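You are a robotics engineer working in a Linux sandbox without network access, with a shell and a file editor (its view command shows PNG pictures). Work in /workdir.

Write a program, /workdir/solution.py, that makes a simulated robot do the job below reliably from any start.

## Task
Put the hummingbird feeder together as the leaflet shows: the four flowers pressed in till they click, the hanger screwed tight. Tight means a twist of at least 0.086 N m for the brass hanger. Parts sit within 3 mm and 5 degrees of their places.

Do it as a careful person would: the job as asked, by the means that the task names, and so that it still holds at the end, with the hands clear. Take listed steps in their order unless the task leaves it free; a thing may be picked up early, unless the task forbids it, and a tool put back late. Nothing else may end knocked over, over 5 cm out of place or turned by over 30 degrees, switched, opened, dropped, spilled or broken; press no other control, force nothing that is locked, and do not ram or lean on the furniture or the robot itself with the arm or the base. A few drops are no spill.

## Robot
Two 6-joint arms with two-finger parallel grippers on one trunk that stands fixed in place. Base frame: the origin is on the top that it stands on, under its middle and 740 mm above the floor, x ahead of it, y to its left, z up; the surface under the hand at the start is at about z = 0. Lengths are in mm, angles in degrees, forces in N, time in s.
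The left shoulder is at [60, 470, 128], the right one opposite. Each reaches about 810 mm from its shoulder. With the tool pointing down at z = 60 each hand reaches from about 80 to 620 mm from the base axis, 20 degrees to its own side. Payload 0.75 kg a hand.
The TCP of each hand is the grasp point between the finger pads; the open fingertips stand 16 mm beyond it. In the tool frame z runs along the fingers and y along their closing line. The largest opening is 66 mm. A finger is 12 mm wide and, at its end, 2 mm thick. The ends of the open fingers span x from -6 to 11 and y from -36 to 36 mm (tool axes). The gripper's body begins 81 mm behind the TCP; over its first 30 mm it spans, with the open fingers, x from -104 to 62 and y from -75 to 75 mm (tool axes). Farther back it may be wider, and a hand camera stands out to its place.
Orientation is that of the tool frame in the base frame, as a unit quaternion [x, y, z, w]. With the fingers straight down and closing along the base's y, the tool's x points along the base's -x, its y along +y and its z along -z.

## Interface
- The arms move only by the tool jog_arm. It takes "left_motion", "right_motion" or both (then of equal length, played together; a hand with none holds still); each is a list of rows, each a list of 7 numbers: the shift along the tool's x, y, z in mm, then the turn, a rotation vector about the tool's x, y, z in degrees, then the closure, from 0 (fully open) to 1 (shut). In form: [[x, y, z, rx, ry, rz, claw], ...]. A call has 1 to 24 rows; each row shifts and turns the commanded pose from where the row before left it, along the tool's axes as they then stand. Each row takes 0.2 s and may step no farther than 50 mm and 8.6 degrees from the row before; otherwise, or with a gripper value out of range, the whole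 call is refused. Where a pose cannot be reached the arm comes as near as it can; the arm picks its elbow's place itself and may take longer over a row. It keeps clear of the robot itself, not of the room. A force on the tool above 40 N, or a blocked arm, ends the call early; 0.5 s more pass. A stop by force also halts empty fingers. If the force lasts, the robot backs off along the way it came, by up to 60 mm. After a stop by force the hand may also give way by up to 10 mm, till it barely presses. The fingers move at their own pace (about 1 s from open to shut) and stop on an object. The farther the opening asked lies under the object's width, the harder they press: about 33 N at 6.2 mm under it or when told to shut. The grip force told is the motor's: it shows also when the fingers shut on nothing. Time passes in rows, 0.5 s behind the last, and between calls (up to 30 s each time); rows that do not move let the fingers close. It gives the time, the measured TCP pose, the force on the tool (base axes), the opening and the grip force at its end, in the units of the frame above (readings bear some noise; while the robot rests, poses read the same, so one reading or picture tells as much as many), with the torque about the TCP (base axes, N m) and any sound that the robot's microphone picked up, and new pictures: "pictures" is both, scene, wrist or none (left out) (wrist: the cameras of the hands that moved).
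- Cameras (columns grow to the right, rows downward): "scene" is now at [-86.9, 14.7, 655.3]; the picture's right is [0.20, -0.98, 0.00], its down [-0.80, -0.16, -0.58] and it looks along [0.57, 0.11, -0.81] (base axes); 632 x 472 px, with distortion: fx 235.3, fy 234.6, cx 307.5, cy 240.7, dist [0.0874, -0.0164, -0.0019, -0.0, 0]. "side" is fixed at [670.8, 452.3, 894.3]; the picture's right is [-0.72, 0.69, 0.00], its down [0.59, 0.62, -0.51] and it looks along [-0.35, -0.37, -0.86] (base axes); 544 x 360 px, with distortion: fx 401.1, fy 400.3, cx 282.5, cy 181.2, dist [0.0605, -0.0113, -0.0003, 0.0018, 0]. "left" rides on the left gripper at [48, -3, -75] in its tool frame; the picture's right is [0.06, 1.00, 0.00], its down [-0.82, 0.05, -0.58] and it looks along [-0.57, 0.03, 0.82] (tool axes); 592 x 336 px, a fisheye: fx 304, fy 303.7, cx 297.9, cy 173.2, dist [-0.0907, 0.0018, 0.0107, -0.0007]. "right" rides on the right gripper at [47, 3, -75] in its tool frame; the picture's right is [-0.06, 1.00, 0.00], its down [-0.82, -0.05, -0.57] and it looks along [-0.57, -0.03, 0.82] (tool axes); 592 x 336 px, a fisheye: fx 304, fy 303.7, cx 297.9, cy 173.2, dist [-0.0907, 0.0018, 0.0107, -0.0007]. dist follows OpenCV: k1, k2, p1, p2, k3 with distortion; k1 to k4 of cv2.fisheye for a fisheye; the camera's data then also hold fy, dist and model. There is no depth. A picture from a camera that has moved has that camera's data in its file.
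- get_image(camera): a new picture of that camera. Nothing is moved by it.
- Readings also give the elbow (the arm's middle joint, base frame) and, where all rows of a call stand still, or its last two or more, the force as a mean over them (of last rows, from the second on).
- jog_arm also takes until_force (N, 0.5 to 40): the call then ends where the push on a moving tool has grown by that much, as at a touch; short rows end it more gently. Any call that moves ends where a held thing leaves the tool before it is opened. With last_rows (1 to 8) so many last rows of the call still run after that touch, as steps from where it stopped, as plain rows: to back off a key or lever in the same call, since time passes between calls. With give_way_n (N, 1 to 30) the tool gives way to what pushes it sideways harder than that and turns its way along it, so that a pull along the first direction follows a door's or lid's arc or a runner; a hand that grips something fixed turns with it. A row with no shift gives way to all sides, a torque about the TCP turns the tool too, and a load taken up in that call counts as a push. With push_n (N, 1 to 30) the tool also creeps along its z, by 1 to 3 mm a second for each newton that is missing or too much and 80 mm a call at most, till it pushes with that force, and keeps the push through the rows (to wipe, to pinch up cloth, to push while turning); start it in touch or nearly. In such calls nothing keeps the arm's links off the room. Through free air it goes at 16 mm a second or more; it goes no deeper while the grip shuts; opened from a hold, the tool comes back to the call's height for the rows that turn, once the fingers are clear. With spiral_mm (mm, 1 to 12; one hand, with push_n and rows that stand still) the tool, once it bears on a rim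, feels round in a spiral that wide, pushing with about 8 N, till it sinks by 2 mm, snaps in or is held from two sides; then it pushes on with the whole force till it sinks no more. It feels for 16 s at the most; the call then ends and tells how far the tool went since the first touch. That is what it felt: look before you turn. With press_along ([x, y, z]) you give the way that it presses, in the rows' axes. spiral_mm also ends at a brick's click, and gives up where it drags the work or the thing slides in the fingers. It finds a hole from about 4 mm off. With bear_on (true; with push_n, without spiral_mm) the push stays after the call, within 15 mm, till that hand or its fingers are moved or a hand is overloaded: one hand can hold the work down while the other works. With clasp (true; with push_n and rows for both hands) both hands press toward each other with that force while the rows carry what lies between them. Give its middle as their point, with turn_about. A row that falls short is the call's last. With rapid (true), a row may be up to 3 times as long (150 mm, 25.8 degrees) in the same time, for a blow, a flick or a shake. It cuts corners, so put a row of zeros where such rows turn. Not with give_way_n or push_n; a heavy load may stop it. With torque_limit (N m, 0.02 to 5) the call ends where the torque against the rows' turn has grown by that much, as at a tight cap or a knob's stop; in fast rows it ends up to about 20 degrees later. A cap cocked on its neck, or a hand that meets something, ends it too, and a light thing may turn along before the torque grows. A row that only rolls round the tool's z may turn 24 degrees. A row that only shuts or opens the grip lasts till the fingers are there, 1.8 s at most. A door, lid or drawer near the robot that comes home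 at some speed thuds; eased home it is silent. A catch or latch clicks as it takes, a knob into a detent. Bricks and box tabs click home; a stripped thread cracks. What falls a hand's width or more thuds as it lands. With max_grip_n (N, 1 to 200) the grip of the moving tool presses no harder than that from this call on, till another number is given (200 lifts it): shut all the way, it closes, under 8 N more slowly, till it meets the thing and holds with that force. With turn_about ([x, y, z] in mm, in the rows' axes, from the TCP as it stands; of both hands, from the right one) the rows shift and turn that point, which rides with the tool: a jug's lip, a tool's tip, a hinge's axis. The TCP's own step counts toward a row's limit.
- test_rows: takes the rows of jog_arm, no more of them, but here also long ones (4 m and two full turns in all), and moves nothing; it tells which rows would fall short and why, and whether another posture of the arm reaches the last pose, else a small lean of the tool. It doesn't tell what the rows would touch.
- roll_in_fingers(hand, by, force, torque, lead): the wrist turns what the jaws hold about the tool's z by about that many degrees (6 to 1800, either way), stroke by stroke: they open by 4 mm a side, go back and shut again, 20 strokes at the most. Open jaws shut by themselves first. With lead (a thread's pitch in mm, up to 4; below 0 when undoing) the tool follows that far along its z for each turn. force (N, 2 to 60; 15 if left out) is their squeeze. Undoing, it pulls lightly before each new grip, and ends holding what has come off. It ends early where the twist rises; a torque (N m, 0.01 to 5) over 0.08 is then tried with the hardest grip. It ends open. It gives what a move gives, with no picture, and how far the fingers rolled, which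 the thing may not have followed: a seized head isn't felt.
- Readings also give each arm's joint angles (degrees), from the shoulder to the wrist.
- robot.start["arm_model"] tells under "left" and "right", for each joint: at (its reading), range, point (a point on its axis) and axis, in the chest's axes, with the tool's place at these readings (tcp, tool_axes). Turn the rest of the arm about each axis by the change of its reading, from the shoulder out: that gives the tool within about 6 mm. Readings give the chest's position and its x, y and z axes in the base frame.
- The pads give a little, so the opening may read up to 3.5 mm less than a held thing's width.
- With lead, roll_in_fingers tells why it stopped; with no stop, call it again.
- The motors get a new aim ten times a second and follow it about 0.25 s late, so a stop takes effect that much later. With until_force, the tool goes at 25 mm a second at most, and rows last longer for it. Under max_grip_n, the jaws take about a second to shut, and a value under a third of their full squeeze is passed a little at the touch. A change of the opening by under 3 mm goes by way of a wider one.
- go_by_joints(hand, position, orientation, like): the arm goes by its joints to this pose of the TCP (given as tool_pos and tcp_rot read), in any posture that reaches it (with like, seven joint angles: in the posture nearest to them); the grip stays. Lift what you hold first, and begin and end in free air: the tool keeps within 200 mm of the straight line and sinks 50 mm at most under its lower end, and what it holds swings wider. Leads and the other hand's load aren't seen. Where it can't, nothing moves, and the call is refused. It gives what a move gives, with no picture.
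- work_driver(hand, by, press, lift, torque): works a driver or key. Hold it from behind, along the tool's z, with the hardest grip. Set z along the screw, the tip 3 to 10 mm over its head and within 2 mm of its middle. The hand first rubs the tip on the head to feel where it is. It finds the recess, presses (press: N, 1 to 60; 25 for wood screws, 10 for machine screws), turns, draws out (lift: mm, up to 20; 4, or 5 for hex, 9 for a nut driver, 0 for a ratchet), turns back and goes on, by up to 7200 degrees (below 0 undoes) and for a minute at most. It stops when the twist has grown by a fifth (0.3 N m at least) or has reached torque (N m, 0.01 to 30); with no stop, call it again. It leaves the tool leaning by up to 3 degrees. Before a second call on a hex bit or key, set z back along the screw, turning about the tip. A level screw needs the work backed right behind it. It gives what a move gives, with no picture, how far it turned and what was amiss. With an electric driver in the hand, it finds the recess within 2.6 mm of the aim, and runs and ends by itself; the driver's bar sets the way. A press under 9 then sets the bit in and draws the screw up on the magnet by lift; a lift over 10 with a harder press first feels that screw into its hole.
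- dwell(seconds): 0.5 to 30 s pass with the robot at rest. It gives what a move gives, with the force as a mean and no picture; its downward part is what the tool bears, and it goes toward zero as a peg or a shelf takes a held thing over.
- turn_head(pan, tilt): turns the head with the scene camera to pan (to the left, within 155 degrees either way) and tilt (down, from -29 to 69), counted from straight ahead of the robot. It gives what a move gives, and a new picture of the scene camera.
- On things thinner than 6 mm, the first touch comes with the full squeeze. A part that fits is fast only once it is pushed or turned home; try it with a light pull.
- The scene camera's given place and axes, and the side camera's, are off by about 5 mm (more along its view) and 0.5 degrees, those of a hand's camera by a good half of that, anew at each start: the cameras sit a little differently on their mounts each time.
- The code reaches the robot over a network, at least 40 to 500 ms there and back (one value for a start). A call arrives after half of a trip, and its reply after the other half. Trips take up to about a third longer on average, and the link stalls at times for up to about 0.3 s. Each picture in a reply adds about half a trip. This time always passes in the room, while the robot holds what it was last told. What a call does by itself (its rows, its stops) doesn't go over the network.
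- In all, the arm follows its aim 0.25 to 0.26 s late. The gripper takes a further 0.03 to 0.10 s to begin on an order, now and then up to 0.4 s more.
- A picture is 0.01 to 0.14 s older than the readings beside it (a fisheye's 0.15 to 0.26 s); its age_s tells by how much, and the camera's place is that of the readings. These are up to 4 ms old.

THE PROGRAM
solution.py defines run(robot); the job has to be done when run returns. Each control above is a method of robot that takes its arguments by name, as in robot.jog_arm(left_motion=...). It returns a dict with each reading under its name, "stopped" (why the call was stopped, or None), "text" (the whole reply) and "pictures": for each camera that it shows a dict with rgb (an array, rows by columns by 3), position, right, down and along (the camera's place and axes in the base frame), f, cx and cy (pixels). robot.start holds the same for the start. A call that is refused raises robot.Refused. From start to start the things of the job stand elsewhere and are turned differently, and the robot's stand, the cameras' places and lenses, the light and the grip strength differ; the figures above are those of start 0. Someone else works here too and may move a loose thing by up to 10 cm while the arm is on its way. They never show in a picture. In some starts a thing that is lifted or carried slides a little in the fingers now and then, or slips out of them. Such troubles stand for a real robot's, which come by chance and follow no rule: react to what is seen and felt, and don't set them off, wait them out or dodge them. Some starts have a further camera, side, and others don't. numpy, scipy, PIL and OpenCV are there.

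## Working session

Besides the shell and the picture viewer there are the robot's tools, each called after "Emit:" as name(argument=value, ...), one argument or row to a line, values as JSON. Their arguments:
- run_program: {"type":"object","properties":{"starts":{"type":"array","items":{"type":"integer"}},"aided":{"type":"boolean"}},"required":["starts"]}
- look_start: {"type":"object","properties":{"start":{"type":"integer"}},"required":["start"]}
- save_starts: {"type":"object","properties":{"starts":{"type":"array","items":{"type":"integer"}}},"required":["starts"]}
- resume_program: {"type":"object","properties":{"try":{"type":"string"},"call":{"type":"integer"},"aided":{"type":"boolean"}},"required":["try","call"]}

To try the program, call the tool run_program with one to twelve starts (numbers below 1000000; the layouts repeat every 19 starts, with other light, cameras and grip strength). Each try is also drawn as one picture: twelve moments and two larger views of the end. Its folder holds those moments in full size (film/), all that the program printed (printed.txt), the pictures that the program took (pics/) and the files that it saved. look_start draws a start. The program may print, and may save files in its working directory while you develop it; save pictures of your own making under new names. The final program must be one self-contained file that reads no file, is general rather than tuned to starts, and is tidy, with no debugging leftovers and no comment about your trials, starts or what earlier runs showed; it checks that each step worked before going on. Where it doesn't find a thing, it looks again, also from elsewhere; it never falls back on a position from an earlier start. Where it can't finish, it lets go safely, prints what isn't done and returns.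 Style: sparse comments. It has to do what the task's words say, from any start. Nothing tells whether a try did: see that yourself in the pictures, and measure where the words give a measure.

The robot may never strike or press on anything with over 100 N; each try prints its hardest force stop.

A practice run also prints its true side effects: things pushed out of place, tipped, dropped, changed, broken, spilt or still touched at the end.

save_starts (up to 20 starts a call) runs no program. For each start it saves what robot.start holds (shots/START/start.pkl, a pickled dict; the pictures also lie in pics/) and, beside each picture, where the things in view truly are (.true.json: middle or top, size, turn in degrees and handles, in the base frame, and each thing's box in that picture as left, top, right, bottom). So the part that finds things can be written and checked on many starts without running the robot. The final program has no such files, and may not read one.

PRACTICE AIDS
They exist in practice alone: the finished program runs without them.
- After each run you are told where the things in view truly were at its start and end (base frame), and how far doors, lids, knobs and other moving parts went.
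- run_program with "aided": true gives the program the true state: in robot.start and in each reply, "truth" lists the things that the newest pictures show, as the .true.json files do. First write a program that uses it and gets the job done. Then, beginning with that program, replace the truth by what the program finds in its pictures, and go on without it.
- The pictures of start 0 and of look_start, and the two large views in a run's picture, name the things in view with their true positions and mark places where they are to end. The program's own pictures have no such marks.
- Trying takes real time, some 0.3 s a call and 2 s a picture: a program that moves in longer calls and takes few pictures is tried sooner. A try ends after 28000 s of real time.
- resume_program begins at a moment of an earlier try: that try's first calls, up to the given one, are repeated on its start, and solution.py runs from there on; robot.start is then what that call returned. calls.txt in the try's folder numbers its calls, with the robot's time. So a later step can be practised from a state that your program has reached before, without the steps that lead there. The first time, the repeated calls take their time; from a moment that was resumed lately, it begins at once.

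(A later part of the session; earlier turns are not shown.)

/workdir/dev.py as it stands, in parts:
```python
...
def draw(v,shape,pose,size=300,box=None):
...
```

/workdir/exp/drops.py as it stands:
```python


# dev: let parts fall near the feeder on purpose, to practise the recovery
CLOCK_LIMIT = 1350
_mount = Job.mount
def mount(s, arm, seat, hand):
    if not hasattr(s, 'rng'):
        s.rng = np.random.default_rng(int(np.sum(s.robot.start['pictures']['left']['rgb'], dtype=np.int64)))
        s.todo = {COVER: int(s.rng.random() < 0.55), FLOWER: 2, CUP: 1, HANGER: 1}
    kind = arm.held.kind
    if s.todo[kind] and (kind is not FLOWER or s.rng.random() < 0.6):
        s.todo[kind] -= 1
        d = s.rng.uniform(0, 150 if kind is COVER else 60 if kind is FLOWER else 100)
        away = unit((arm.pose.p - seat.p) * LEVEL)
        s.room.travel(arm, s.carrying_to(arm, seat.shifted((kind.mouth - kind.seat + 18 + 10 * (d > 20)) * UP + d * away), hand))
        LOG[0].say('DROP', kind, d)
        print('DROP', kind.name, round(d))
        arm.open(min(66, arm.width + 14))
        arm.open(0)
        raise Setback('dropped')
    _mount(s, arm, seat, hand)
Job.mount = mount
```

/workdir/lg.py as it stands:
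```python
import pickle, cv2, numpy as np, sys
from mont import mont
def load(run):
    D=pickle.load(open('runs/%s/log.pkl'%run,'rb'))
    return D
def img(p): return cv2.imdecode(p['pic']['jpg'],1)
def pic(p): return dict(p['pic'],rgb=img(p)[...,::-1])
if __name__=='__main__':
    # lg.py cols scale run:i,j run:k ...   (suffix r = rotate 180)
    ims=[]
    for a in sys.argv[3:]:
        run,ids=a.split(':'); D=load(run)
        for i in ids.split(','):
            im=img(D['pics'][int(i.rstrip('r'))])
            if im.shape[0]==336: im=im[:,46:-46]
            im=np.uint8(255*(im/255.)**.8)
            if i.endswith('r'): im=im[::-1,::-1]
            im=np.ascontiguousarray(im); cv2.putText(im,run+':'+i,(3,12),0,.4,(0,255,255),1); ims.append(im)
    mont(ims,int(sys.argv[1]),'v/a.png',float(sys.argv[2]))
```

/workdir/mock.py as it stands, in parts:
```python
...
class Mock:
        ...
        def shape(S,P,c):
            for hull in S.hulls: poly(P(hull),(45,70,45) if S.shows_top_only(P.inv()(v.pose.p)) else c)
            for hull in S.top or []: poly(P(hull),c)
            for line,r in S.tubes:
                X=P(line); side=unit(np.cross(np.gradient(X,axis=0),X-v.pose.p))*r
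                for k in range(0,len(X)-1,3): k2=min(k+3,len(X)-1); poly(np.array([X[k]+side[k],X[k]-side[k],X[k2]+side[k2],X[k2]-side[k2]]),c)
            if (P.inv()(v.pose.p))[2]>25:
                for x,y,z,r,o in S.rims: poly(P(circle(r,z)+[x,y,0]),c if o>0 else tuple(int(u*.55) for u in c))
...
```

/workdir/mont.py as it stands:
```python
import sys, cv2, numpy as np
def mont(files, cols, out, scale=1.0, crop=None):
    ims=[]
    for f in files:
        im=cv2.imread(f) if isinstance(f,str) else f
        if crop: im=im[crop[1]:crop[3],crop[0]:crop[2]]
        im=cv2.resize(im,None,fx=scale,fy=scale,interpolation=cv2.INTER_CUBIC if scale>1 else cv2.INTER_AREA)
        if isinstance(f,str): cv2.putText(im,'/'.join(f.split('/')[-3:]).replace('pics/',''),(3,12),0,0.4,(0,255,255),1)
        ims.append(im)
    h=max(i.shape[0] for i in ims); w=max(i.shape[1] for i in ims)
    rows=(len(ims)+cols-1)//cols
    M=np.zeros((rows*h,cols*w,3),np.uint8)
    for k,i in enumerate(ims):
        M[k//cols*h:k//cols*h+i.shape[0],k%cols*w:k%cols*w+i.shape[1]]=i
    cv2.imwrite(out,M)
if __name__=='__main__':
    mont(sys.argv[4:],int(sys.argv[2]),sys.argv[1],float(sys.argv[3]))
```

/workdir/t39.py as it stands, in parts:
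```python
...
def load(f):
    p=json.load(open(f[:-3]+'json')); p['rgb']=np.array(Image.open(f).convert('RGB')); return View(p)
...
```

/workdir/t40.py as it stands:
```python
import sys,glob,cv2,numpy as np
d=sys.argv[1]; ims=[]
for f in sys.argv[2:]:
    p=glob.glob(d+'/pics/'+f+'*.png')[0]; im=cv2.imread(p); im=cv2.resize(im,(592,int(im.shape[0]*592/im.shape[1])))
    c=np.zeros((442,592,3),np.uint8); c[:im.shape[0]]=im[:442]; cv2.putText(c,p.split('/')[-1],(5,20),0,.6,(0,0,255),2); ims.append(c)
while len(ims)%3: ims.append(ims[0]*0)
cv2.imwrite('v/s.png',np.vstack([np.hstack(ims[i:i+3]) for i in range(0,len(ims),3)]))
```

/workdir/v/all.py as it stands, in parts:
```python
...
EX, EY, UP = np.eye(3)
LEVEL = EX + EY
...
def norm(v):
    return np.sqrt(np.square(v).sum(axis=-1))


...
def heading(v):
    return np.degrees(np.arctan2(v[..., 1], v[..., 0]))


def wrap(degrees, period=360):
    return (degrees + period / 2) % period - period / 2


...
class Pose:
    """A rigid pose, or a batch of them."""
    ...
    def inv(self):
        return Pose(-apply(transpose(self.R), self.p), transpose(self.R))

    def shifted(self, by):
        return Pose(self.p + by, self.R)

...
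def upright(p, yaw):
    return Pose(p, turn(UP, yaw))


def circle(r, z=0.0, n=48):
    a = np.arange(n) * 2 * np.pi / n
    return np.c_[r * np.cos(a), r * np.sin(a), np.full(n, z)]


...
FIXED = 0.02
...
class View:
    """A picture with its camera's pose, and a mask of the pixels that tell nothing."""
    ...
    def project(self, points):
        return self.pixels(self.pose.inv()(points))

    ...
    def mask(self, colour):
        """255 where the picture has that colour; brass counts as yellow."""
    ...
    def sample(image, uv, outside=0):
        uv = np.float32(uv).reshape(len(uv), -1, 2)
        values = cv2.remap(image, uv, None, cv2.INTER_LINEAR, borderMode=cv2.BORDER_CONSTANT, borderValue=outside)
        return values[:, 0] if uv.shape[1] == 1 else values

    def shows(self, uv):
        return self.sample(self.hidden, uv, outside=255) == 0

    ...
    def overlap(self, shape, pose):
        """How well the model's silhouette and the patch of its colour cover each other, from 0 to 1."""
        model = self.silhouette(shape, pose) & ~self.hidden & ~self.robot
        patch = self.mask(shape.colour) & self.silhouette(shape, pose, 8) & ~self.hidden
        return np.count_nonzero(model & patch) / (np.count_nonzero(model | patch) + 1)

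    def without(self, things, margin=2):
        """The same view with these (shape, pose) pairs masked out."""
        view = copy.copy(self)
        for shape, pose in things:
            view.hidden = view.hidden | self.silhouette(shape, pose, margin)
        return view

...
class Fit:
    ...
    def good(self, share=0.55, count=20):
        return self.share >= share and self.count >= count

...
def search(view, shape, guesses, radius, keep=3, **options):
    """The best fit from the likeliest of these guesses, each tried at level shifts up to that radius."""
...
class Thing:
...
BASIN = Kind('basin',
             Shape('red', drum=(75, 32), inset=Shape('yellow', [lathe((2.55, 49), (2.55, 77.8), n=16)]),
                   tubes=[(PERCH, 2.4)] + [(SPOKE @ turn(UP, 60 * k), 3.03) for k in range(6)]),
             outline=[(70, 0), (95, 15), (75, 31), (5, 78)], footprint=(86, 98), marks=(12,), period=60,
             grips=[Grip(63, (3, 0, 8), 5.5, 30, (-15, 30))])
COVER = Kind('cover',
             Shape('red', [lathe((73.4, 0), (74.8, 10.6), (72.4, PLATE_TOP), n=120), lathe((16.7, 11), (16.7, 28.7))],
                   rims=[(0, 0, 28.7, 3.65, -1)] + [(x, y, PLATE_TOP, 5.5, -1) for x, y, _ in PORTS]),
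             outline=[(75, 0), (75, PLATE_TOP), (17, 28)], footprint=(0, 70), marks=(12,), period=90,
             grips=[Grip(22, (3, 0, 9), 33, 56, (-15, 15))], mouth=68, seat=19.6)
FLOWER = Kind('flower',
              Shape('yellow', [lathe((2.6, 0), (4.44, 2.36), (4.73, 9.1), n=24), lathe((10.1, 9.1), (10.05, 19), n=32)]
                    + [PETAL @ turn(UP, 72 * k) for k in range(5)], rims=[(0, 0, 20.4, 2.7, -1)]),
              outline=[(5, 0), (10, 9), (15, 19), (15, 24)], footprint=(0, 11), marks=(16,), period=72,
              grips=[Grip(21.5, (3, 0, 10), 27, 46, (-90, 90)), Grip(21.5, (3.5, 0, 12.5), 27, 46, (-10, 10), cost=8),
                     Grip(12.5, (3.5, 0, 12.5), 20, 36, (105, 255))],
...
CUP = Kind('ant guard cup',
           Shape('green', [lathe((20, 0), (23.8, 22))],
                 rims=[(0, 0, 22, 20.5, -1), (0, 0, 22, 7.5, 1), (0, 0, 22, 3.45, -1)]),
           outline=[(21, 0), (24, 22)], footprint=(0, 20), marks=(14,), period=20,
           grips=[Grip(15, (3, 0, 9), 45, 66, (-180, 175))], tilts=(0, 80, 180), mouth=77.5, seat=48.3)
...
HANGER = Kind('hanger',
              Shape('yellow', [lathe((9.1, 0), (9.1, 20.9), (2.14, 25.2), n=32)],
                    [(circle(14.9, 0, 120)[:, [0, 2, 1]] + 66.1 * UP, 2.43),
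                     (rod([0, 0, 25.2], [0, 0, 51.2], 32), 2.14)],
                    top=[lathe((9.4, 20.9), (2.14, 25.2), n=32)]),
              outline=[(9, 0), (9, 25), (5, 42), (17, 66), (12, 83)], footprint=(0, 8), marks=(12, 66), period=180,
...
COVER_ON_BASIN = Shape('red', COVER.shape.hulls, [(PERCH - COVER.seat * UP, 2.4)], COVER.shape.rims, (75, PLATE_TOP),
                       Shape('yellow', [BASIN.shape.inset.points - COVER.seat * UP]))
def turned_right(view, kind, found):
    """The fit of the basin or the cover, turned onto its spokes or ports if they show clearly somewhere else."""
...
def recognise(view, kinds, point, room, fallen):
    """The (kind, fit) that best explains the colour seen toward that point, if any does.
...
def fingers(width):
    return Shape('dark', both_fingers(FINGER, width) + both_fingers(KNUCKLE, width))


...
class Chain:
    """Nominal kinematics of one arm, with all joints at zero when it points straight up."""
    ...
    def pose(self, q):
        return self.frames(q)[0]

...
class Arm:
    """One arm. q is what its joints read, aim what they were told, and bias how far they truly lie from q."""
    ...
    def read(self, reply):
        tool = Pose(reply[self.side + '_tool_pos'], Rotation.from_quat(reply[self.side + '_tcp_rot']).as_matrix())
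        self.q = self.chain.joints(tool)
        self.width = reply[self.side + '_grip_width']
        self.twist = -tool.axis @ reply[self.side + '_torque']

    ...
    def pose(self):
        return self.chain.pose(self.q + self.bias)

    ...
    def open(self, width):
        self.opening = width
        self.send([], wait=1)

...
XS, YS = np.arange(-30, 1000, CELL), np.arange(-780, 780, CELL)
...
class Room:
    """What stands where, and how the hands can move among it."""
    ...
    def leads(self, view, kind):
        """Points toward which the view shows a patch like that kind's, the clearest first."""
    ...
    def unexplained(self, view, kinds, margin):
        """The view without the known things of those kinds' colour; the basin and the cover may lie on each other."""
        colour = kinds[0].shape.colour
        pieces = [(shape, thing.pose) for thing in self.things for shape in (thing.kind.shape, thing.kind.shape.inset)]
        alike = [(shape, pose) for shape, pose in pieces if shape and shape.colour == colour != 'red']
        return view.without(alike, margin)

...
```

```bash
cd /workdir && cat mock.py | cut -c1-220 | sed -n 1,60p; sed -n 20,150p src/a_geom.py | grep "def \|class "
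```

```text
# dev: crude kinematic stand-in for the robot, to shake out the job's logic
from dev import *
import os
MODE=os.environ.get('MODE','')
COL={BASIN:(190,50,50),COVER:(170,35,35),FLOWER:(215,180,50),CUP:(30,100,50),HANGER:(160,130,55)}
class Mock:
    class Refused(Exception): pass
    def __init__(s,n,slip=0,shove=0):
        s.rng=np.random.default_rng(n); st=pickle.load(open('shots/%d/start.pkl'%(n%19),'rb')); s.st=st; s.slip,s.shove=slip,shove
        T=json.load(open(glob.glob('shots/%d/pics/*scene.true.json'%(n%19))[0]))['things']; s.things=[]; s.leaf=Pose([690,200,0],turn(UP,-90)); s.clock=0; s.calls=s.npics=0
        for t in T:
            nm=t['name'].split()[-1]; c=np.array(t['centre'])*LEVEL
            if nm=='board': s.board=upright(c,t['yaw'])
            elif nm=='leaflet': s.leaf=upright(c,t['yaw'])
            elif nm in KINDS:
                k=KINDS[nm]; tilt=min(k.tilts,key=lambda x:abs(x-t['tilt'])); s.things.append(Thing(k,k.resting(c+(16 if t['foot_top_z'][0]>10 else 0)*UP,tilt,t['yaw']-(79 if 0<tilt<90 else 90))))
        s.basin=[t for t in s.things if t.kind is BASIN][0]; s.on=[s.basin]; s.turned=0
        s.A={}
        for h in ('left','right'):
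            a=Arm.__new__(Arm); a.side=h; a.chain=Chain(st['arm_model'][h],np.array(st['chest position'])); a.read(st)
            a.mount=a.chain.pose(a.q).inv()*View(st['pictures'][h]).pose; a.bias=s.rng.normal(size=6)*BIAS_SPREAD*.8; a.aim=a.q+a.chain.sag(a.q)*1.1; a.cmd=a.chain.pose(a.aim); a.play=np.zeros(6); a.held=None; a.opening=
            a.cam=a.mount.moved(np.r_[s.rng.normal(size=3)*1.5,s.rng.normal(size=3)*.003]); s.A[h]=a
        s.room=Room(list(s.A.values())); s.room.board=s.board; s.room.loose=s.things
        L=s.leaf.inv()(lattice(XS,YS,0)); s.room.tall=np.float32(norm(excess(abs(L[:,:2]),np.array([210,96])))).reshape(len(XS),len(YS))+8
        s.start=dict(s.reply(),arm_model=st['arm_model'],pictures={h:s.picture(h) for h in s.A}); s.start['chest position']=st['chest position']; s.bad=set()
    def reply(s,stopped=None,text='',heard=None):
        r=dict(stopped=stopped,text=text,clock=s.clock,heard=heard); s.calls+=1
        for h,a in s.A.items():
            P=a.chain.pose(a.q); r.update({h+'_tool_pos':P.p.round(1),h+'_tcp_rot':Rotation.from_matrix(P.R).as_quat().round(3),h+'_joint angles':np.insert(a.q,2,0).round(1),h+'_grip_width':a.width,h+'_torque':np.array([
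        return r
    def picture(s,h):
        s.npics+=1; p=dict(s.st['pictures'][h]); v=View(p)
        if h=='scene':
            R=turn(EY,55)@np.array([[0,0,1],[-1,0,0],[0,-1,0.]]); told=Pose([-87,0,655],R); v.pose=told.moved(np.array([3,-4,3,.005,-.004,.003]))
        else: a=s.A[h]; told=(a.chain.pose(a.q)*a.mount).shifted([1.2,-1,.6]); v.pose=a.pose*a.cam
        H,W=v.hidden.shape; im=np.zeros((H*2,W*2,3),np.uint8); im[:]=(140,155,175); items=[]
        def px(X): return np.int32(np.clip(v.project(X)*2+.5,-4000,4000)*8)
        def poly(X,c):
            if (v.pose.inv()(X)[:,2]>5).all(): cv2.fillConvexPoly(im,cv2.convexHull(px(X)),c,8,3)
        if h=='scene':
            for i in range(14):
                for j in range(9): poly(s.leaf([[-210+30*(i+u),-96+10*(j+w),30*(j+w)] for u in (0,1) for w in (0,1)]),[(230,230,220),(170,40,40),(215,180,50)][(i+2*j)%3])
        poly(s.board(BOARD.points),(190,140,95))
        def key(t): return (t not in s.on[:2] and not (t.kind in (BASIN,COVER) and t.pose.p[2]<5), t.kind is not BASIN, t.pose.p[2]>40, -norm(t.pose.p-v.pose.p))
        def shape(S,P,c):
            for hull in S.hulls: poly(P(hull),(45,70,45) if S.shows_top_only(P.inv()(v.pose.p)) else c)
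            for hull in S.top or []: poly(P(hull),c)
            for line,r in S.tubes:
                X=P(line); side=unit(np.cross(np.gradient(X,axis=0),X-v.pose.p))*r
                for k in range(0,len(X)-1,3): k2=min(k+3,len(X)-1); poly(np.array([X[k]+side[k],X[k]-side[k],X[k2]+side[k2],X[k2]-side[k2]]),c)
            if (P.inv()(v.pose.p))[2]>25:
                for x,y,z,r,o in S.rims: poly(P(circle(r,z)+[x,y,0]),c if o>0 else tuple(int(u*.55) for u in c))
        for t in sorted(s.things,key=key):
            S=t.kind.shape; shape(S,t.pose,COL[t.kind])
            if S.drum: poly(t.pose(lathe((73,0),(73,30))),(215,220,230))
            if t is s.on[-1 if len(s.on)<2 else 1]: poly(s.basin.pose(BASIN.shape.inset.points),COL[HANGER])
        for a in s.A.values(): shape(fingers(a.width),a.pose,(25,25,28))
        im=cv2.GaussianBlur(cv2.resize(im,(W,H),interpolation=cv2.INTER_AREA),(0,0),.6)+s.rng.normal(size=(H,W,1))
        p.update(rgb=np.uint8(np.clip(im,0,255)),position=told.p,right=told.R[:,0].round(4),down=told.R[:,1].round(4),along=told.R[:,2].round(4)); s.lastpic=p['rgb']; return p
    def get_image(s,camera): s.clock+=.4; return dict(pictures={camera:s.picture(camera)})
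def norm(v):
def unit(v):
def apply(R, v):
def transpose(R):
def turn(axis, degrees):
def exp(rotvec):
def log(R):
def arccos(cosine):
def angle(a, b):
def swing(a, b):
def heading(v):
def wrap(degrees, period=360):
def excess(value, limit=0):
def combinations(*values):
class Pose:
    def __init__(self, p=(0, 0, 0), R=np.eye(3)):
    def __len__(self):
    def __getitem__(self, index):
    def __mul__(self, other):
    def __call__(self, points):
    def inv(self):
    def shifted(self, by):
    def backed(self, by):
    def error_to(self, other):
    def moved(self, step):
    def axis(self):
    def yaw(self):
    def tilt(self):
def upright(p, yaw):
def circle(r, z=0.0, n=48):
def lathe(*profile, n=48):
def rod(a, b, n):
def lattice(xs, ys, zs):
```

```bash
cd /workdir && grep -l "DROP" runs/*/printed.txt runs/*/solution.py 2>/dev/null | head; ls -la exp/drops.py; sed -n 60,160p mock.py | cut -c1-260; cat runs/024_start3103/pics/338_right.json; grep -n "" runs/024_start3103/calls.txt | sed -n '300,325p' | cut -d: -f2 | tr '\n' ';'
```

```text
runs/016_start119/printed.txt
runs/016_start120/printed.txt
runs/016_start121/printed.txt
runs/016_start122/printed.txt
runs/016_start123/printed.txt
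runs/016_start125/printed.txt
runs/016_start126/printed.txt
runs/016_start128/printed.txt
runs/016_start131/printed.txt
runs/016_start133/printed.txt
-rw-r--r-- 1 agent agent 979 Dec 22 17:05 exp/drops.py
    def get_image(s,camera): s.clock+=.4; return dict(pictures={camera:s.picture(camera)})
    def turn_head(s,pan,tilt): s.clock+=1; return dict(s.reply(),pictures={'scene':s.picture('scene')})
    def go_by_joints(s,hand,position,orientation,like):
        a=s.A[hand]; a.cmd=Pose(position,Rotation.from_quat(orientation).as_matrix()); s.step(a,a.chain.joints(a.cmd)); s.clock+=2; return s.reply()
    def put(s,t,P):
        D=P*t.pose.inv()
        for u in (s.on[1:] if t is s.basin else []): u.pose=D*u.pose
        t.pose=P
    def mouth(s,t):
        k=t.kind
        if k is BASIN or (k is FLOWER and len(s.on)<2): return None,0
        pts=s.on[1].pose(PORTS) if k is FLOWER else s.basin.pose.p[None]; d=norm((pts-t.pose.p)*LEVEL); return pts[np.argmin(d)]*LEVEL,d.min()
    def step(s,a,aim):
        a.play=np.clip(a.play+aim-a.aim,-a.chain.band(aim)*1.15,a.chain.band(aim)*1.15); moved=abs(aim-a.aim)>1e-3; a.aim=aim
        a.q=aim-a.play-a.chain.sag(aim)*1.1; a.force=0; t=a.held; heard=None; a.wob=getattr(a,'wob',np.zeros(6))
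        if moved.any(): a.wob=np.where(moved,s.rng.normal(size=6)*.04,a.wob); a.wob[4]=s.rng.normal()*.15
        a.q=a.q+a.wob
        if t:
            old=t.pose; s.put(t,a.pose*a.in_hand); m,d=s.mouth(t); k=t.kind; shift=np.zeros(3); inside=t in s.on[1:] or (m is not None and norm((old.p-m)*LEVEL)<3 and old.p[2]<k.mouth-.3)
            low=t.pose(k.shape.points)[:,2].min(); floor=t.pose.p[2]-low
            if m is not None and (d<14 or inside):
                if inside or d<(2.4 if k is FLOWER else 1.0):
                    floor=k.seat if k is not HANGER else max(70.3,74.3-s.turned/400)
                    if t.pose.p[2]<k.mouth-.3: shift=(m-t.pose.p)*LEVEL
                else: floor=k.mouth
            shift[2]=max(-9*(t in s.on[1:] and k in (HANGER,FLOWER)),floor-t.pose.p[2]); ax=[0,1,2] if shift[:2].any() and shift[2] else [0,1] if shift[:2].any() else [2]
            if shift.any():
                Jp=a.chain.jacobian(a.q+a.bias,t.pose.p)[ax]; F=np.zeros(3); F[ax]=np.linalg.solve(Jp/STIFFNESS@Jp.T,shift[ax]); a.force=F[2]
                a.q=a.q+F[ax]@Jp/STIFFNESS; s.put(t,a.pose*a.in_hand)
            if k is FLOWER and inside and a.force>6 and t not in s.on and not getattr(t,'stiff',0):
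                if 'noclick' in MODE and s.rng.random()<.3: t.stiff=1; print('   NO CLICK')
                else:
                    s.on.append(t); heard='snap'
                    if 'deaf' in MODE and s.rng.random()<.25: heard=None; print('   UNHEARD')
            if k is HANGER and inside:
                s.turned=max(0,s.turned-wrap(t.pose.yaw-old.yaw)); a.twist=.08+np.clip((s.turned-1600)*.0085,0,.25)
                if s.turned>100 and t not in s.on: s.on.append(t)
        for u in s.things:
            if not t and 0<a.opening<12 and u.kind is FLOWER and len(s.on)>1 and s.mouth(u)[1]<2 and u.pose.p[2]<26:
                e=a.pose([3.7,0,16])-u.pose(23*UP)
                if norm(e[:2])<12 and e[2]<0:
                    if not hasattr(u,'stick'): u.stick=e*LEVEL
                    Jp=a.chain.jacobian(a.q+a.bias,a.pose([3.7,0,16]))[:3]; F=np.linalg.solve(Jp/STIFFNESS@Jp.T,u.stick-e); a.force=F[2]; a.q=a.q+F@Jp/STIFFNESS; e=u.stick
                elif e[2]>0 and norm(e[:2])<12: u.__dict__.pop('stick',0)
                if norm(e[:2])<7 and a.force>7 and u not in s.on: u.pose=upright(u.pose.p*LEVEL+23*UP,u.pose.yaw); s.on.append(u); heard='snap'; print('   PUSHED HOME')
        o=hand_balls(a.width); s.room.loose=[u for u in s.things if u is not t and not (t is s.basin and u in s.on) and not (norm(u.pose(u.kind.grips[0].height*UP)-a.pose.p)<45 and a.opening>0 and u.kind in (HANGER,BASIN,COVER,CUP))]
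        if t and not (m is not None and (d<14 or inside)): o=np.vstack([o,balls(a.in_hand(lathe(*t.kind.outline,n=16)),-1)])
        g=np.r_[s.room.gaps(a.pose,o),s.room.gap_to_partner(a,a.pose,o)]; names=['table','leaflet','board','pole']+['base']*4+[u.kind.name for u in s.room.loose]+['partner']
        if g.min()<-2 and (names[np.argmin(g)],s.calls//5) not in s.bad: s.bad.add((names[np.argmin(g)],s.calls//5)); print('   TOUCH',s.calls,a.side,names[np.argmin(g)],g.min().round(1),a.pose.p,t and t.kind.name)
        return heard
    def drop(s,a,tumble=False):
        a.play=np.clip(a.aim-a.chain.sag(a.aim)*1.1-a.q,-a.chain.band(a.aim)*1.15,a.chain.band(a.aim)*1.15); t,a.held=a.held,None; k=t.kind; m,d=s.mouth(t); P=t.pose
        if m is not None and d<2 and P.p[2]<k.mouth-1:
            t.pose=upright(m+(P.p[2] if k is HANGER else k.seat+(2 if k is FLOWER and t not in s.on else 0))*UP,P.yaw)
            if k in (COVER,CUP) and t not in s.on: s.on.append(t)
            return
        c=P(k.shape.middle)*LEVEL; tilt=0 if P.tilt<10 or len(k.tilts)==1 else 180 if P.tilt>125 and 180 in k.tilts else k.tilts[1]
        if tumble and len(k.tilts)>1: tilt=s.rng.choice(k.tilts); c=c+s.rng.normal(size=3)*LEVEL*20
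        else: print('   put',k.name,'tilt %.0f low %.1f'%(P.tilt,P(k.shape.points)[:,2].min()),c)
        z=16 if s.room.from_board(c[None])[0]<0 else 32 if len(s.on)>1 and k is not BASIN and norm(c-s.basin.pose.p)<75 else 0
        s.put(t,k.resting(c+z*UP,tilt,(s.rng.random()*360 if tumble else heading(P.axis)) if tilt%180 else P.yaw-90))
    def jog_arm(s,left_motion=None,right_motion=None):
        a=s.A['left' if left_motion else 'right']; rows=np.array(left_motion or right_motion); heard=None; json.dumps(left_motion or right_motion)
        assert 1<=len(rows)<=24 and (norm(rows[:,:3])<=50).all() and ((norm(rows[:,3:6])<=8.6)|((abs(rows[:,:5]).max(1)==0)&(abs(rows[:,5])<=24))).all() and 0<=rows[0,6]<=1,rows
        s.clock+=.8+.2*len(rows)
        for r in rows:
            o=66*(1-r[6])
            if o==0 and a.opening>0:
                a.width=0
                for t in sorted(s.things,key=lambda t:-t.kind.grips[0].width):
                    for g in t.kind.grips:
                        e=a.pose.inv()(t.pose(g.height*UP))-g.pinch; ax=(a.pose.inv()*t.pose).axis; lean=np.degrees(np.arctan2(-ax[0],-ax[2]))
                        if not a.held and abs(e[0])<4.5 and abs(e[1])<8 and abs(e[2])<4 and min(abs(wrap(lean-l)) for gg,l in t.kind.holds if gg is g)<8:
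                            a.held=t; a.width=g.width; a.in_hand=(a.pose.inv()*t.pose).shifted(-e*EY)
                            if not (t.kind is HANGER and s.turned): print('   grasp',a.side,t.kind.name,e,'lean %.0f world %.0f'%(lean,angle(a.pose.axis,-UP)),'q',a.q.round())
            elif o>0:
                if a.held and 'pop' in MODE:
                    u=a.held if a.held.kind is FLOWER else s.on[2] if a.held.kind is CUP and 'late' in MODE else None
                    if u in s.on and u.kind is FLOWER and s.rng.random()<(.3 if u is a.held else 1): s.on.remove(u); heard='pop'; print('   POP'); u.pose=u.pose.shifted(UP*(u is not a.held))
                if a.held: s.drop(a)
                a.width=o
            a.opening=o; a.cmd=a.cmd*Pose(r[:3],exp(np.radians(r[3:6]))); aim=a.chain.joints(a.cmd,a.aim[5])
            if not ((aim>a.chain.low-[0,0,2.9,0,0,0])&(aim<a.chain.high)).all(): a.cmd=a.chain.pose(a.aim); print('   LIMIT',aim); return s.reply(text='out of reach')
            heard=s.step(a,aim) or heard
            if a.held and a.held not in s.on[1:] and a.force==0 and r[:6].any() and s.rng.random()<s.slip:
                if s.rng.random()<.4: print('   SLIP OUT',a.held.kind.name); s.drop(a,True); a.width=0; return s.reply(stopped='the held thing left the tool')
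                print('   SLIDE'); P=Pose([3,0,8]); a.in_hand=P*Pose(s.rng.normal(size=3)*[1.5,0,1.5],turn(EY,s.rng.normal()*6))*P.inv()*a.in_hand
            if s.shove and not a.held:
                for t in s.things:
                    if t not in s.on[1:] and 70<norm(t.pose.p-a.pose.p)<150 and s.rng.random()<.01:
                        for _ in range(30):
                            d=turn(UP,s.rng.random()*360)@EX*70; s.room.loose=[u for u in s.things if u is not t and not (t is s.basin and u in s.on)]
                            if s.room.gaps(Pose(t.pose.p*LEVEL+d),balls(-200*UP,t.kind.radius))[1:].min()>10 and t.pose.p[2]<10: print('   SHOVE',t.kind.name); s.put(t,t.pose.shifted(d)); s.shove-=1; break
        return s.reply(heard=heard)
if __name__=='__main__':
    import dev; exec(open('exp/logger.py').read(),dev.__dict__)
    slip,shove=float(sys.argv[1]),int(sys.argv[2])
    for n in map(int,sys.argv[3:]):
        t0=time.time(); print('== start',n); m=Mock(n,slip,shove); os.makedirs('v/m%d'%n,exist_ok=True); J=dev.run(m,open('v/m%d/notes.txt'%n,'w')); dev.LOG[0].save('v/m%d/log.pkl'%n)
        print('== end',n,'on',len(m.on),'turned %.0f'%m.turned,'clock %.0f calls %d pics %d real %.0f'%(m.clock,m.calls,m.npics,time.time()-t0),'bias err',max(abs(a.bias-m.A[a.side].bias).max() for a in J.arms).round(2),flush=True)
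{"position": [196.4, -135.1, 200.8], "right": [-0.8959, 0.4436, -0.0208], "down": [0.3043, 0.6473, 0.6988], "along": [0.3235, 0.6198, -0.7149], "f": 304.0, "cx": 297.9, "cy": 173.2, "fy": 303.7, "dist": [-0.0907, 0.0018, 0.0107, -0.0007], "model": "fisheye", "age_s": 0.173}300 497.2 s jog_arm;301 497.5 s get_image;302 504.3 s jog_arm;303 505.6 s turn_head;304 509.6 s jog_arm;305 509.9 s get_image;306 516.6 s jog_arm;307 516.9 s get_image;308 526.8 s jog_arm;309 527.1 s get_image;310 534.8 s jog_arm;311 535.1 s get_image;312 548.5 s jog_arm;313 548.8 s get_image;314 552.1 s jog_arm;315 552.4 s get_image;316 555.1 s jog_arm;317 555.4 s get_image;318 562.6 s jog_arm;319 562.9 s get_image;320 569.9 s jog_arm;321 570.1 s get_image;322 572.4 s jog_arm;323 572.7 s get_image;324 575.7 s jog_arm;325 576.0 s get_image;
```

```bash
cd /workdir && cat > t55.py <<'E'
# dev: the fallen hanger of 3103, offline
from dev import *
D='old/keep/024_start3103/pics/'
st=pickle.load(open('shots/6/start.pkl','rb'))
def make_room():
    arms=[]
    for h in ('left','right'):
        a=Arm.__new__(Arm); a.side=h; a.chain=Chain(st['arm_model'][h],np.array(st['chest position'])); a.held=None; arms.append(a)
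    room=Room(arms); room.board=upright([320,-330,0],-90)
    room.table=np.ones((len(XS),len(YS)),np.uint8); room.tall=np.float32(np.clip(540-XS[:,None]+0*YS,0,500))
    c=np.array([223,16.5,0]); room.feeder=[Thing(BASIN,upright(c,121)),Thing(COVER,upright(c+19.6*UP,91))]; room.feeder[1].shape=COVER_ON_BASIN
    for p,y in (([224,-31],136),([222,65],41),([271,17],106),([175,16],-7)): room.feeder.append(Thing(FLOWER,upright([*p,23],y)))
    room.feeder.append(Thing(CUP,upright(c+48.3*UP,0)))
    return room
def get(n,room):
    f=glob.glob(D+'%d_*.png'%n)[0]; p=json.load(open(f[:-3]+'json')); p['rgb']=cv2.imread(f)[...,::-1]; v=View(p)
    h=f.split('_')[-1][:-4]; a=Arm.__new__(Arm); a.side=h; a.chain=Chain(st['arm_model'][h],np.array(st['chest position'])); a.read(st)
    mount=a.chain.pose(a.q).inv()*View(st['pictures'][h]).pose
    w=66 if n not in (465,467,469,478,487,489,491,512,514,516) else 29
    v=v.without([(fingers(w),v.pose*mount.inv())]); v.side=h
    base=room.feeder[1]; r=search(v,COVER_ON_BASIN,[base.pose.shifted(z*UP) for z in (-15,0,15)],60,tilt=8,spin=5)
    r=turned_right(v,COVER,r); r.pose=r.pose*upright([0,0,0],(r.pose.inv()*base.pose).yaw-wrap((r.pose.inv()*base.pose).yaw,90))
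    v.pose=base.pose*r.pose.inv()*v.pose
    for fl in room.feeder[2:6]: pass
    return v,r
if __name__=='__main__':
    room=make_room(); ims=[]
    for n in map(int,sys.argv[1:]):
        v,r=get(n,room)
        if not r.good(.5,60): print(n,'no feeder',round(r.share,2)); continue
        kinds=[HANGER]; rest=room.unexplained(v,kinds,3); t0=time.time()
        spots=[s for s in room.leads(rest,HANGER) if norm((s-[223,16,0])*LEVEL)<200]
        res=[recognise(rest,kinds,s,room,True) for s in spots[:4]]; f=next(filter(None,res),(0,None))[1]
        print(n,v.side,'cam',v.pose.p.round(),'leads',len(spots),'%.0fs'%(time.time()-t0),*(['mid',f.pose(HANGER.shape.middle).round(1),'tilt %.0f head %.0f share %.2f/%d ov %.2f'%(f.pose.tilt,heading(f.pose.axis),f.share,f.count,rest.overlap(HANGER.shape,f.pose))] if f else ['-']),flush=True)
        c=v.project(np.array([223,16,45.])); im=draw(rest,HANGER.shape,f.pose if f else Pose([0,0,-500]),260,(*c,200)); cv2.putText(im,str(n),(3,14),0,.5,(255,255,255),1); ims.append(im)
    mont(ims,6,'v/s.png',1)
E
export OMP_NUM_THREADS=1; python t55.py 338 342 344 346 405 407 463 465 467 475 484 487 501 509 512 528 530 535 537 592 594 596
```

```text
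338 right cam [ 147. -113.  205.] leads 8 11s -
342 right cam [ 135. -205.  168.] leads 8 7s -
344 right cam [ 209. -220.  168.] leads 7 6s -
346 left cam [181. 247. 169.] leads 8 4s -
405 right cam [ 298. -165.  181.] leads 9 7s -
407 right cam [ 161. -180.  181.] leads 8 7s -
463 right cam [ 127. -130.  180.] leads 9 9s -
465 right cam [ 158. -120.  186.] leads 8 9s -
467 right cam [ 216. -115.  163.] leads 7 12s mid [228.9  -3.8  64.1] tilt 64 head 110 share 0.72/41 ov 0.71
475 right cam [ 131. -148.  208.] leads 6 9s mid [259.6  18.9  41.9] tilt 60 head 167 share 0.75/38 ov 0.53
484 right cam [ 203. -258.  167.] leads 5 8s mid [245.4   5.   52.7] tilt 44 head 141 share 0.72/46 ov 0.58
487 left cam [200.  47. 192.] leads 8 12s mid [246.5 -11.   61.6] tilt 57 head 133 share 0.65/88 ov 0.65
501 right cam [ 303. -163.  177.] leads 9 10s mid [242.8  -3.3  36. ] tilt 111 head 116 share 0.69/45 ov 0.69
509 right cam [ 133. -130.  181.] leads 9 10s mid [231.2 -18.7  67.2] tilt 49 head 121 share 0.69/63 ov 0.67
512 left cam [203.  41. 203.] leads 8 12s mid [244.4  -8.1  63.5] tilt 54 head 134 share 0.71/95 ov 0.66
528 right cam [ 316. -113.  209.] leads 7 10s mid [264.4 -37.5  67. ] tilt 153 head 127 share 0.60/30 ov 0.79
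530 left cam [262. 220. 211.] leads 6 10s mid [247.9  21.9  39.1] tilt 96 head 104 share 0.77/41 ov 0.42
535 right cam [ 256. -235.  168.] leads 6 8s -
537 left cam [152. 193. 175.] leads 7 9s -
592 right cam [ 304. -177.  181.] leads 5 9s -
594 no feeder 0.9
596 no feeder 0.8
```

View /workdir/v/s.png

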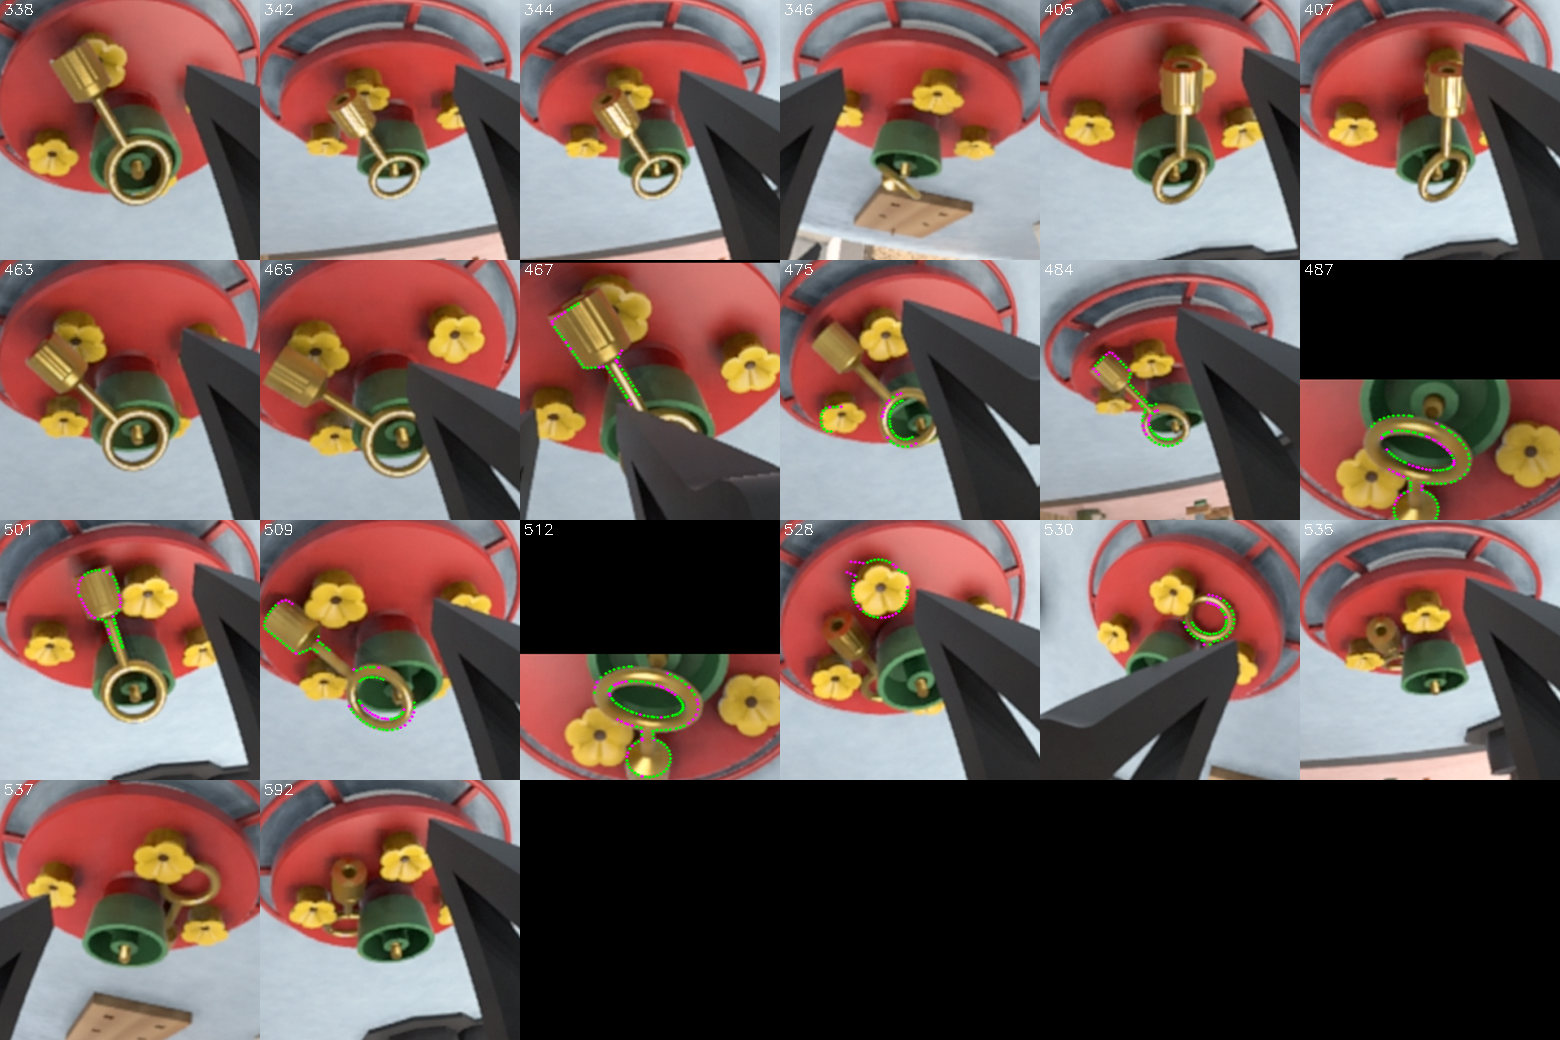

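```bash
cd /workdir && python - <<'E'
s=open('t55.py').read()
a=s.index("    base=room.feeder[1]; r=search"); b=s.index("    return v,r")
s=s[:a]+'''    base=room.feeder[1]; r=search(v,COVER_ON_BASIN,[base.pose.shifted(z*UP) for z in (-15,0,15)],60,tilt=8,spin=FIXED)
    def yellow(sp):
        P=r.pose*upright([0,0,0],sp)*base.pose.inv(); X=np.vstack([P(f.pose(circle(rr,23,12))) for f in room.feeder[2:6] for rr in (8,12)]); uv=v.project(X)
        return (v.sample(v.mask('yellow'),uv)*1.*v.shows(uv)).sum()
    sp=np.arange(-14,14.1,.5); y=ndimage.gaussian_filter1d([yellow(x) for x in sp],2); r.pose=r.pose*upright([0,0,0],sp[np.argmax(y)])
    v.pose=base.pose*r.pose.inv()*v.pose
'''+s[b:]
open('t55.py','w').write(s)
E
export OMP_NUM_THREADS=1; python t55.py 338 342 344 346 405 407 463 465 467 475 484 487 501 509 512 528 530 535 537 592
```

```text
338 right cam [ 181. -128.  205.] leads 9 10s mid [225.5   0.5  64.3] tilt 162 head 45 share 0.82/37 ov 0.45
342 right cam [ 183. -218.  168.] leads 8 5s -
344 right cam [ 186. -218.  168.] leads 7 7s -
346 left cam [161. 242. 169.] leads 5 4s -
405 right cam [ 277. -172.  181.] leads 9 7s -
407 right cam [ 301. -175.  181.] leads 9 6s -
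463 right cam [ 146. -141.  180.] leads 9 8s -
465 right cam [ 135. -107.  186.] leads 4 10s mid [234.9  -5.5  60.5] tilt 81 head 91 share 0.92/33 ov 0.82
467 right cam [ 202. -113.  163.] leads 5 11s mid [228.2  -0.8  59.2] tilt 73 head 104 share 0.75/41 ov 0.52
475 right cam [ 174. -166.  208.] leads 8 9s mid [240.9 -20.4  39.9] tilt 116 head 79 share 0.83/45 ov 0.61
484 right cam [ 182. -255.  167.] leads 5 8s mid [254.7   2.5  38.2] tilt 98 head 88 share 0.82/32 ov 0.57
487 left cam [208.  51. 192.] leads 4 12s mid [238.7 -15.7  62.6] tilt 57 head 120 share 0.75/85 ov 0.68
501 right cam [ 271. -174.  177.] leads 9 9s mid [232.9  11.6  35. ] tilt 80 head 111 share 0.69/43 ov 0.81
509 right cam [ 147. -138.  181.] leads 9 10s mid [235.7 -16.   66.6] tilt 54 head 116 share 0.81/82 ov 0.68
512 left cam [209.  45. 203.] leads 4 12s mid [237.3 -10.9  67.2] tilt 53 head 118 share 0.77/99 ov 0.71
528 right cam [ 212. -142.  209.] leads 3 7s -
530 left cam [286. 214. 211.] leads 4 9s mid [248.   18.9  39.1] tilt 97 head 96 share 0.78/46 ov 0.43
535 right cam [ 230. -237.  168.] leads 5 7s -
537 left cam [173. 200. 175.] leads 7 9s -
592 right cam [ 285. -184.  181.] leads 4 9s -
```

```bash
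cd /workdir && for s in 3096 3099; do ls runs/024_start$s/pics | grep png | sed 's/.png//; s/_right/r/; s/_left/l/; s/_scene/S/; s/_side/d/' | tr '\n' ' ' | cut -c1-900; echo; grep -n "go_by" runs/024_start$s/calls.txt | cut -d: -f2 | tr '\n' ';'; echo; done
```

```text
000l 000r 000S 000d 004l 005r 006S 008r 012l 013r 017l 018r 022l 023r 027S 029l 032l 034r 037r 039r 043r 046r 048r 054r 056r 065S 067r 071l 073l 076l 079l 084S 086l 089l 091l 096S 098l 100l 103l 105l 109l 113l 114r 116l 117r 119l 120r 123l 124r 129l 130r 137l 138r 142S 144r 146r 155S 157r 159r 161r 164r 168r 169l 171r 172l 178r 179l 184r 185l 189S 191r 193r 195r 198r 203r 204l 206r 207l 212r 213l 215r 216l 221r 222l 227r 228l 232S 234r 236r 238r 241r 245r 246l 248r 249l 254r 255l 260r 261l 265S 267r 269r 271r 274r 278r 279l 281r 282l 287r 288l 293r 294l 298S 300l 302l 304l 307l 310S 311l 314l 315r 317l 318r 322l 323r 326l 327r 334l 335r 338S 340r 342r 344r 347r 350r 351l 353r 354l 357r 358l 369r 382r 395r 407r 420r 433r 445r 458r 469r 473r 474l 

2 2.5 s go_by_joints;3 3.5 s go_by_joints;69 104.8 s go_by_joints;131 195.5 s go_by_joints;
000l 000r 000S 000d 006l 007r 008S 010l 014l 015r 018l 019r 023l 024r 028S 030l 032l 035r 037r 040r 044l 046l 048l 052l 054l 063S 065l 068l 070l 072l 076l 080l 081r 087S 089r 090l 094l 095r 097l 098r 104l 105r 112l 113r 117S 119l 121l 124l 127l 129l 138S 140l 144r 146r 148r 153r 157r 158l 160r 161l 167r 168l 174r 175l 179S 181l 183l 185l 188l 191l 198S 200l 205r 207r 209r 212r 214r 222S 224l 226l 228l 230l 235l 238l 239r 241l 242r 245l 246r 251l 252r 255S 257r 259r 261r 266r 270r 271l 273r 274l 279r 280l 286r 287l 291S 293r 295r 297r 300r 303r 304l 306r 307l 312r 313l 318r 319l 324r 325l 329S 331l 333l 335l 338l 341l 342r 344l 345r 351l 352r 354l 355r 359l 360r 366l 367r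 371S 373r 375r 377r 380r 383r 384l 386r 387l 389r 390l 402r 416r 428r 441r 455r 467r 480r 492r 503r 506r 507l 

2 4.0 s go_by_joints;4 7.4 s go_by_joints;
```

View /workdir/runs/024_start3096/film.png

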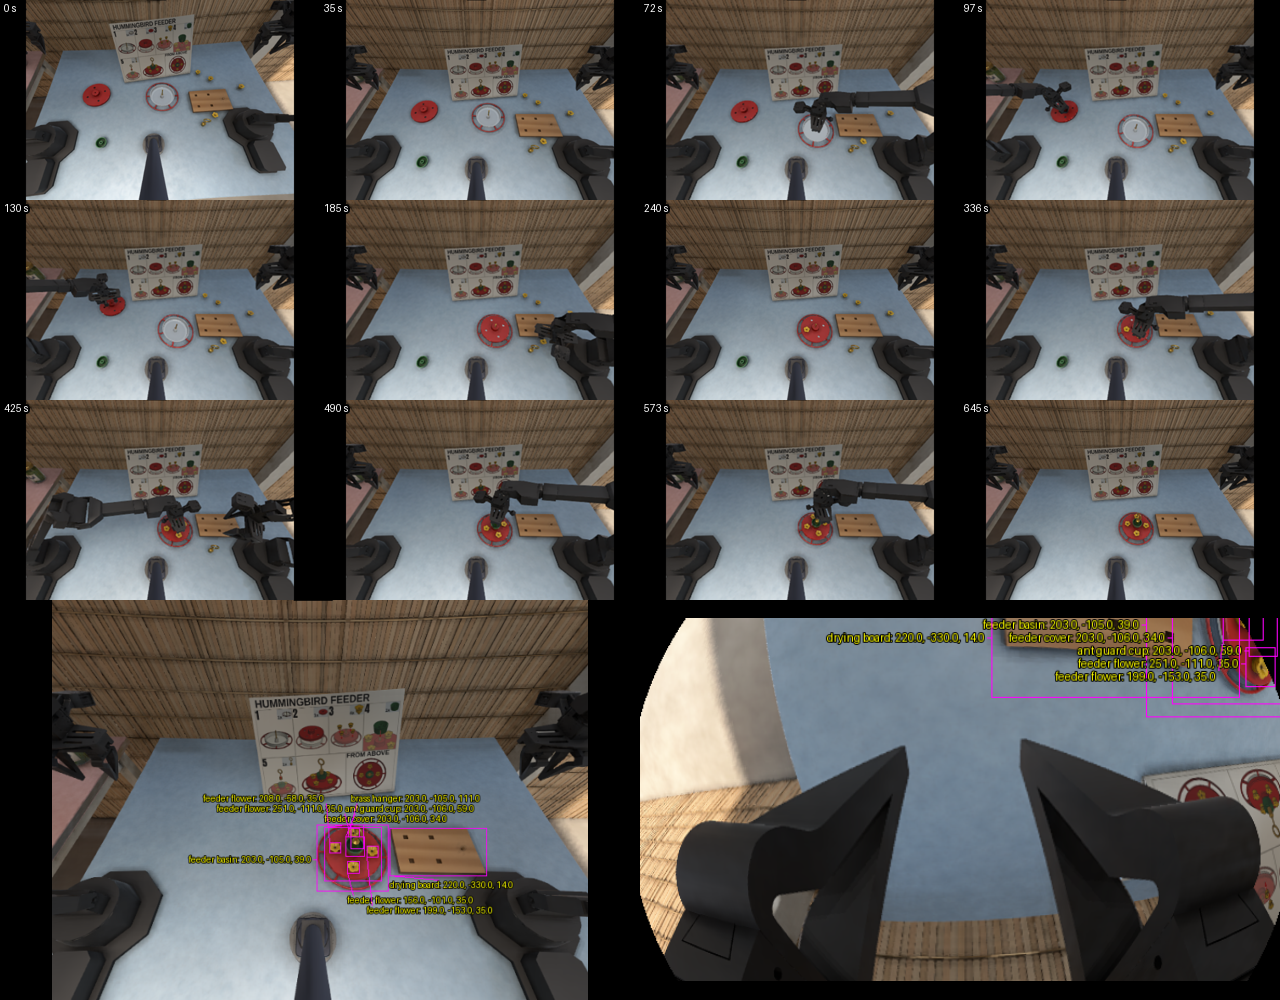

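```bash
cd /workdir && python t40.py runs/024_start3099 063_scene 076_left 080_left 081_right 087_scene 089_right && python -c "
import cv2; im=cv2.imread('v/s.png'); cv2.imwrite('v/s.png',cv2.resize(im,None,fx=.75,fy=.75,interpolation=cv2.INTER_AREA))"
```

```text
(no output)
```

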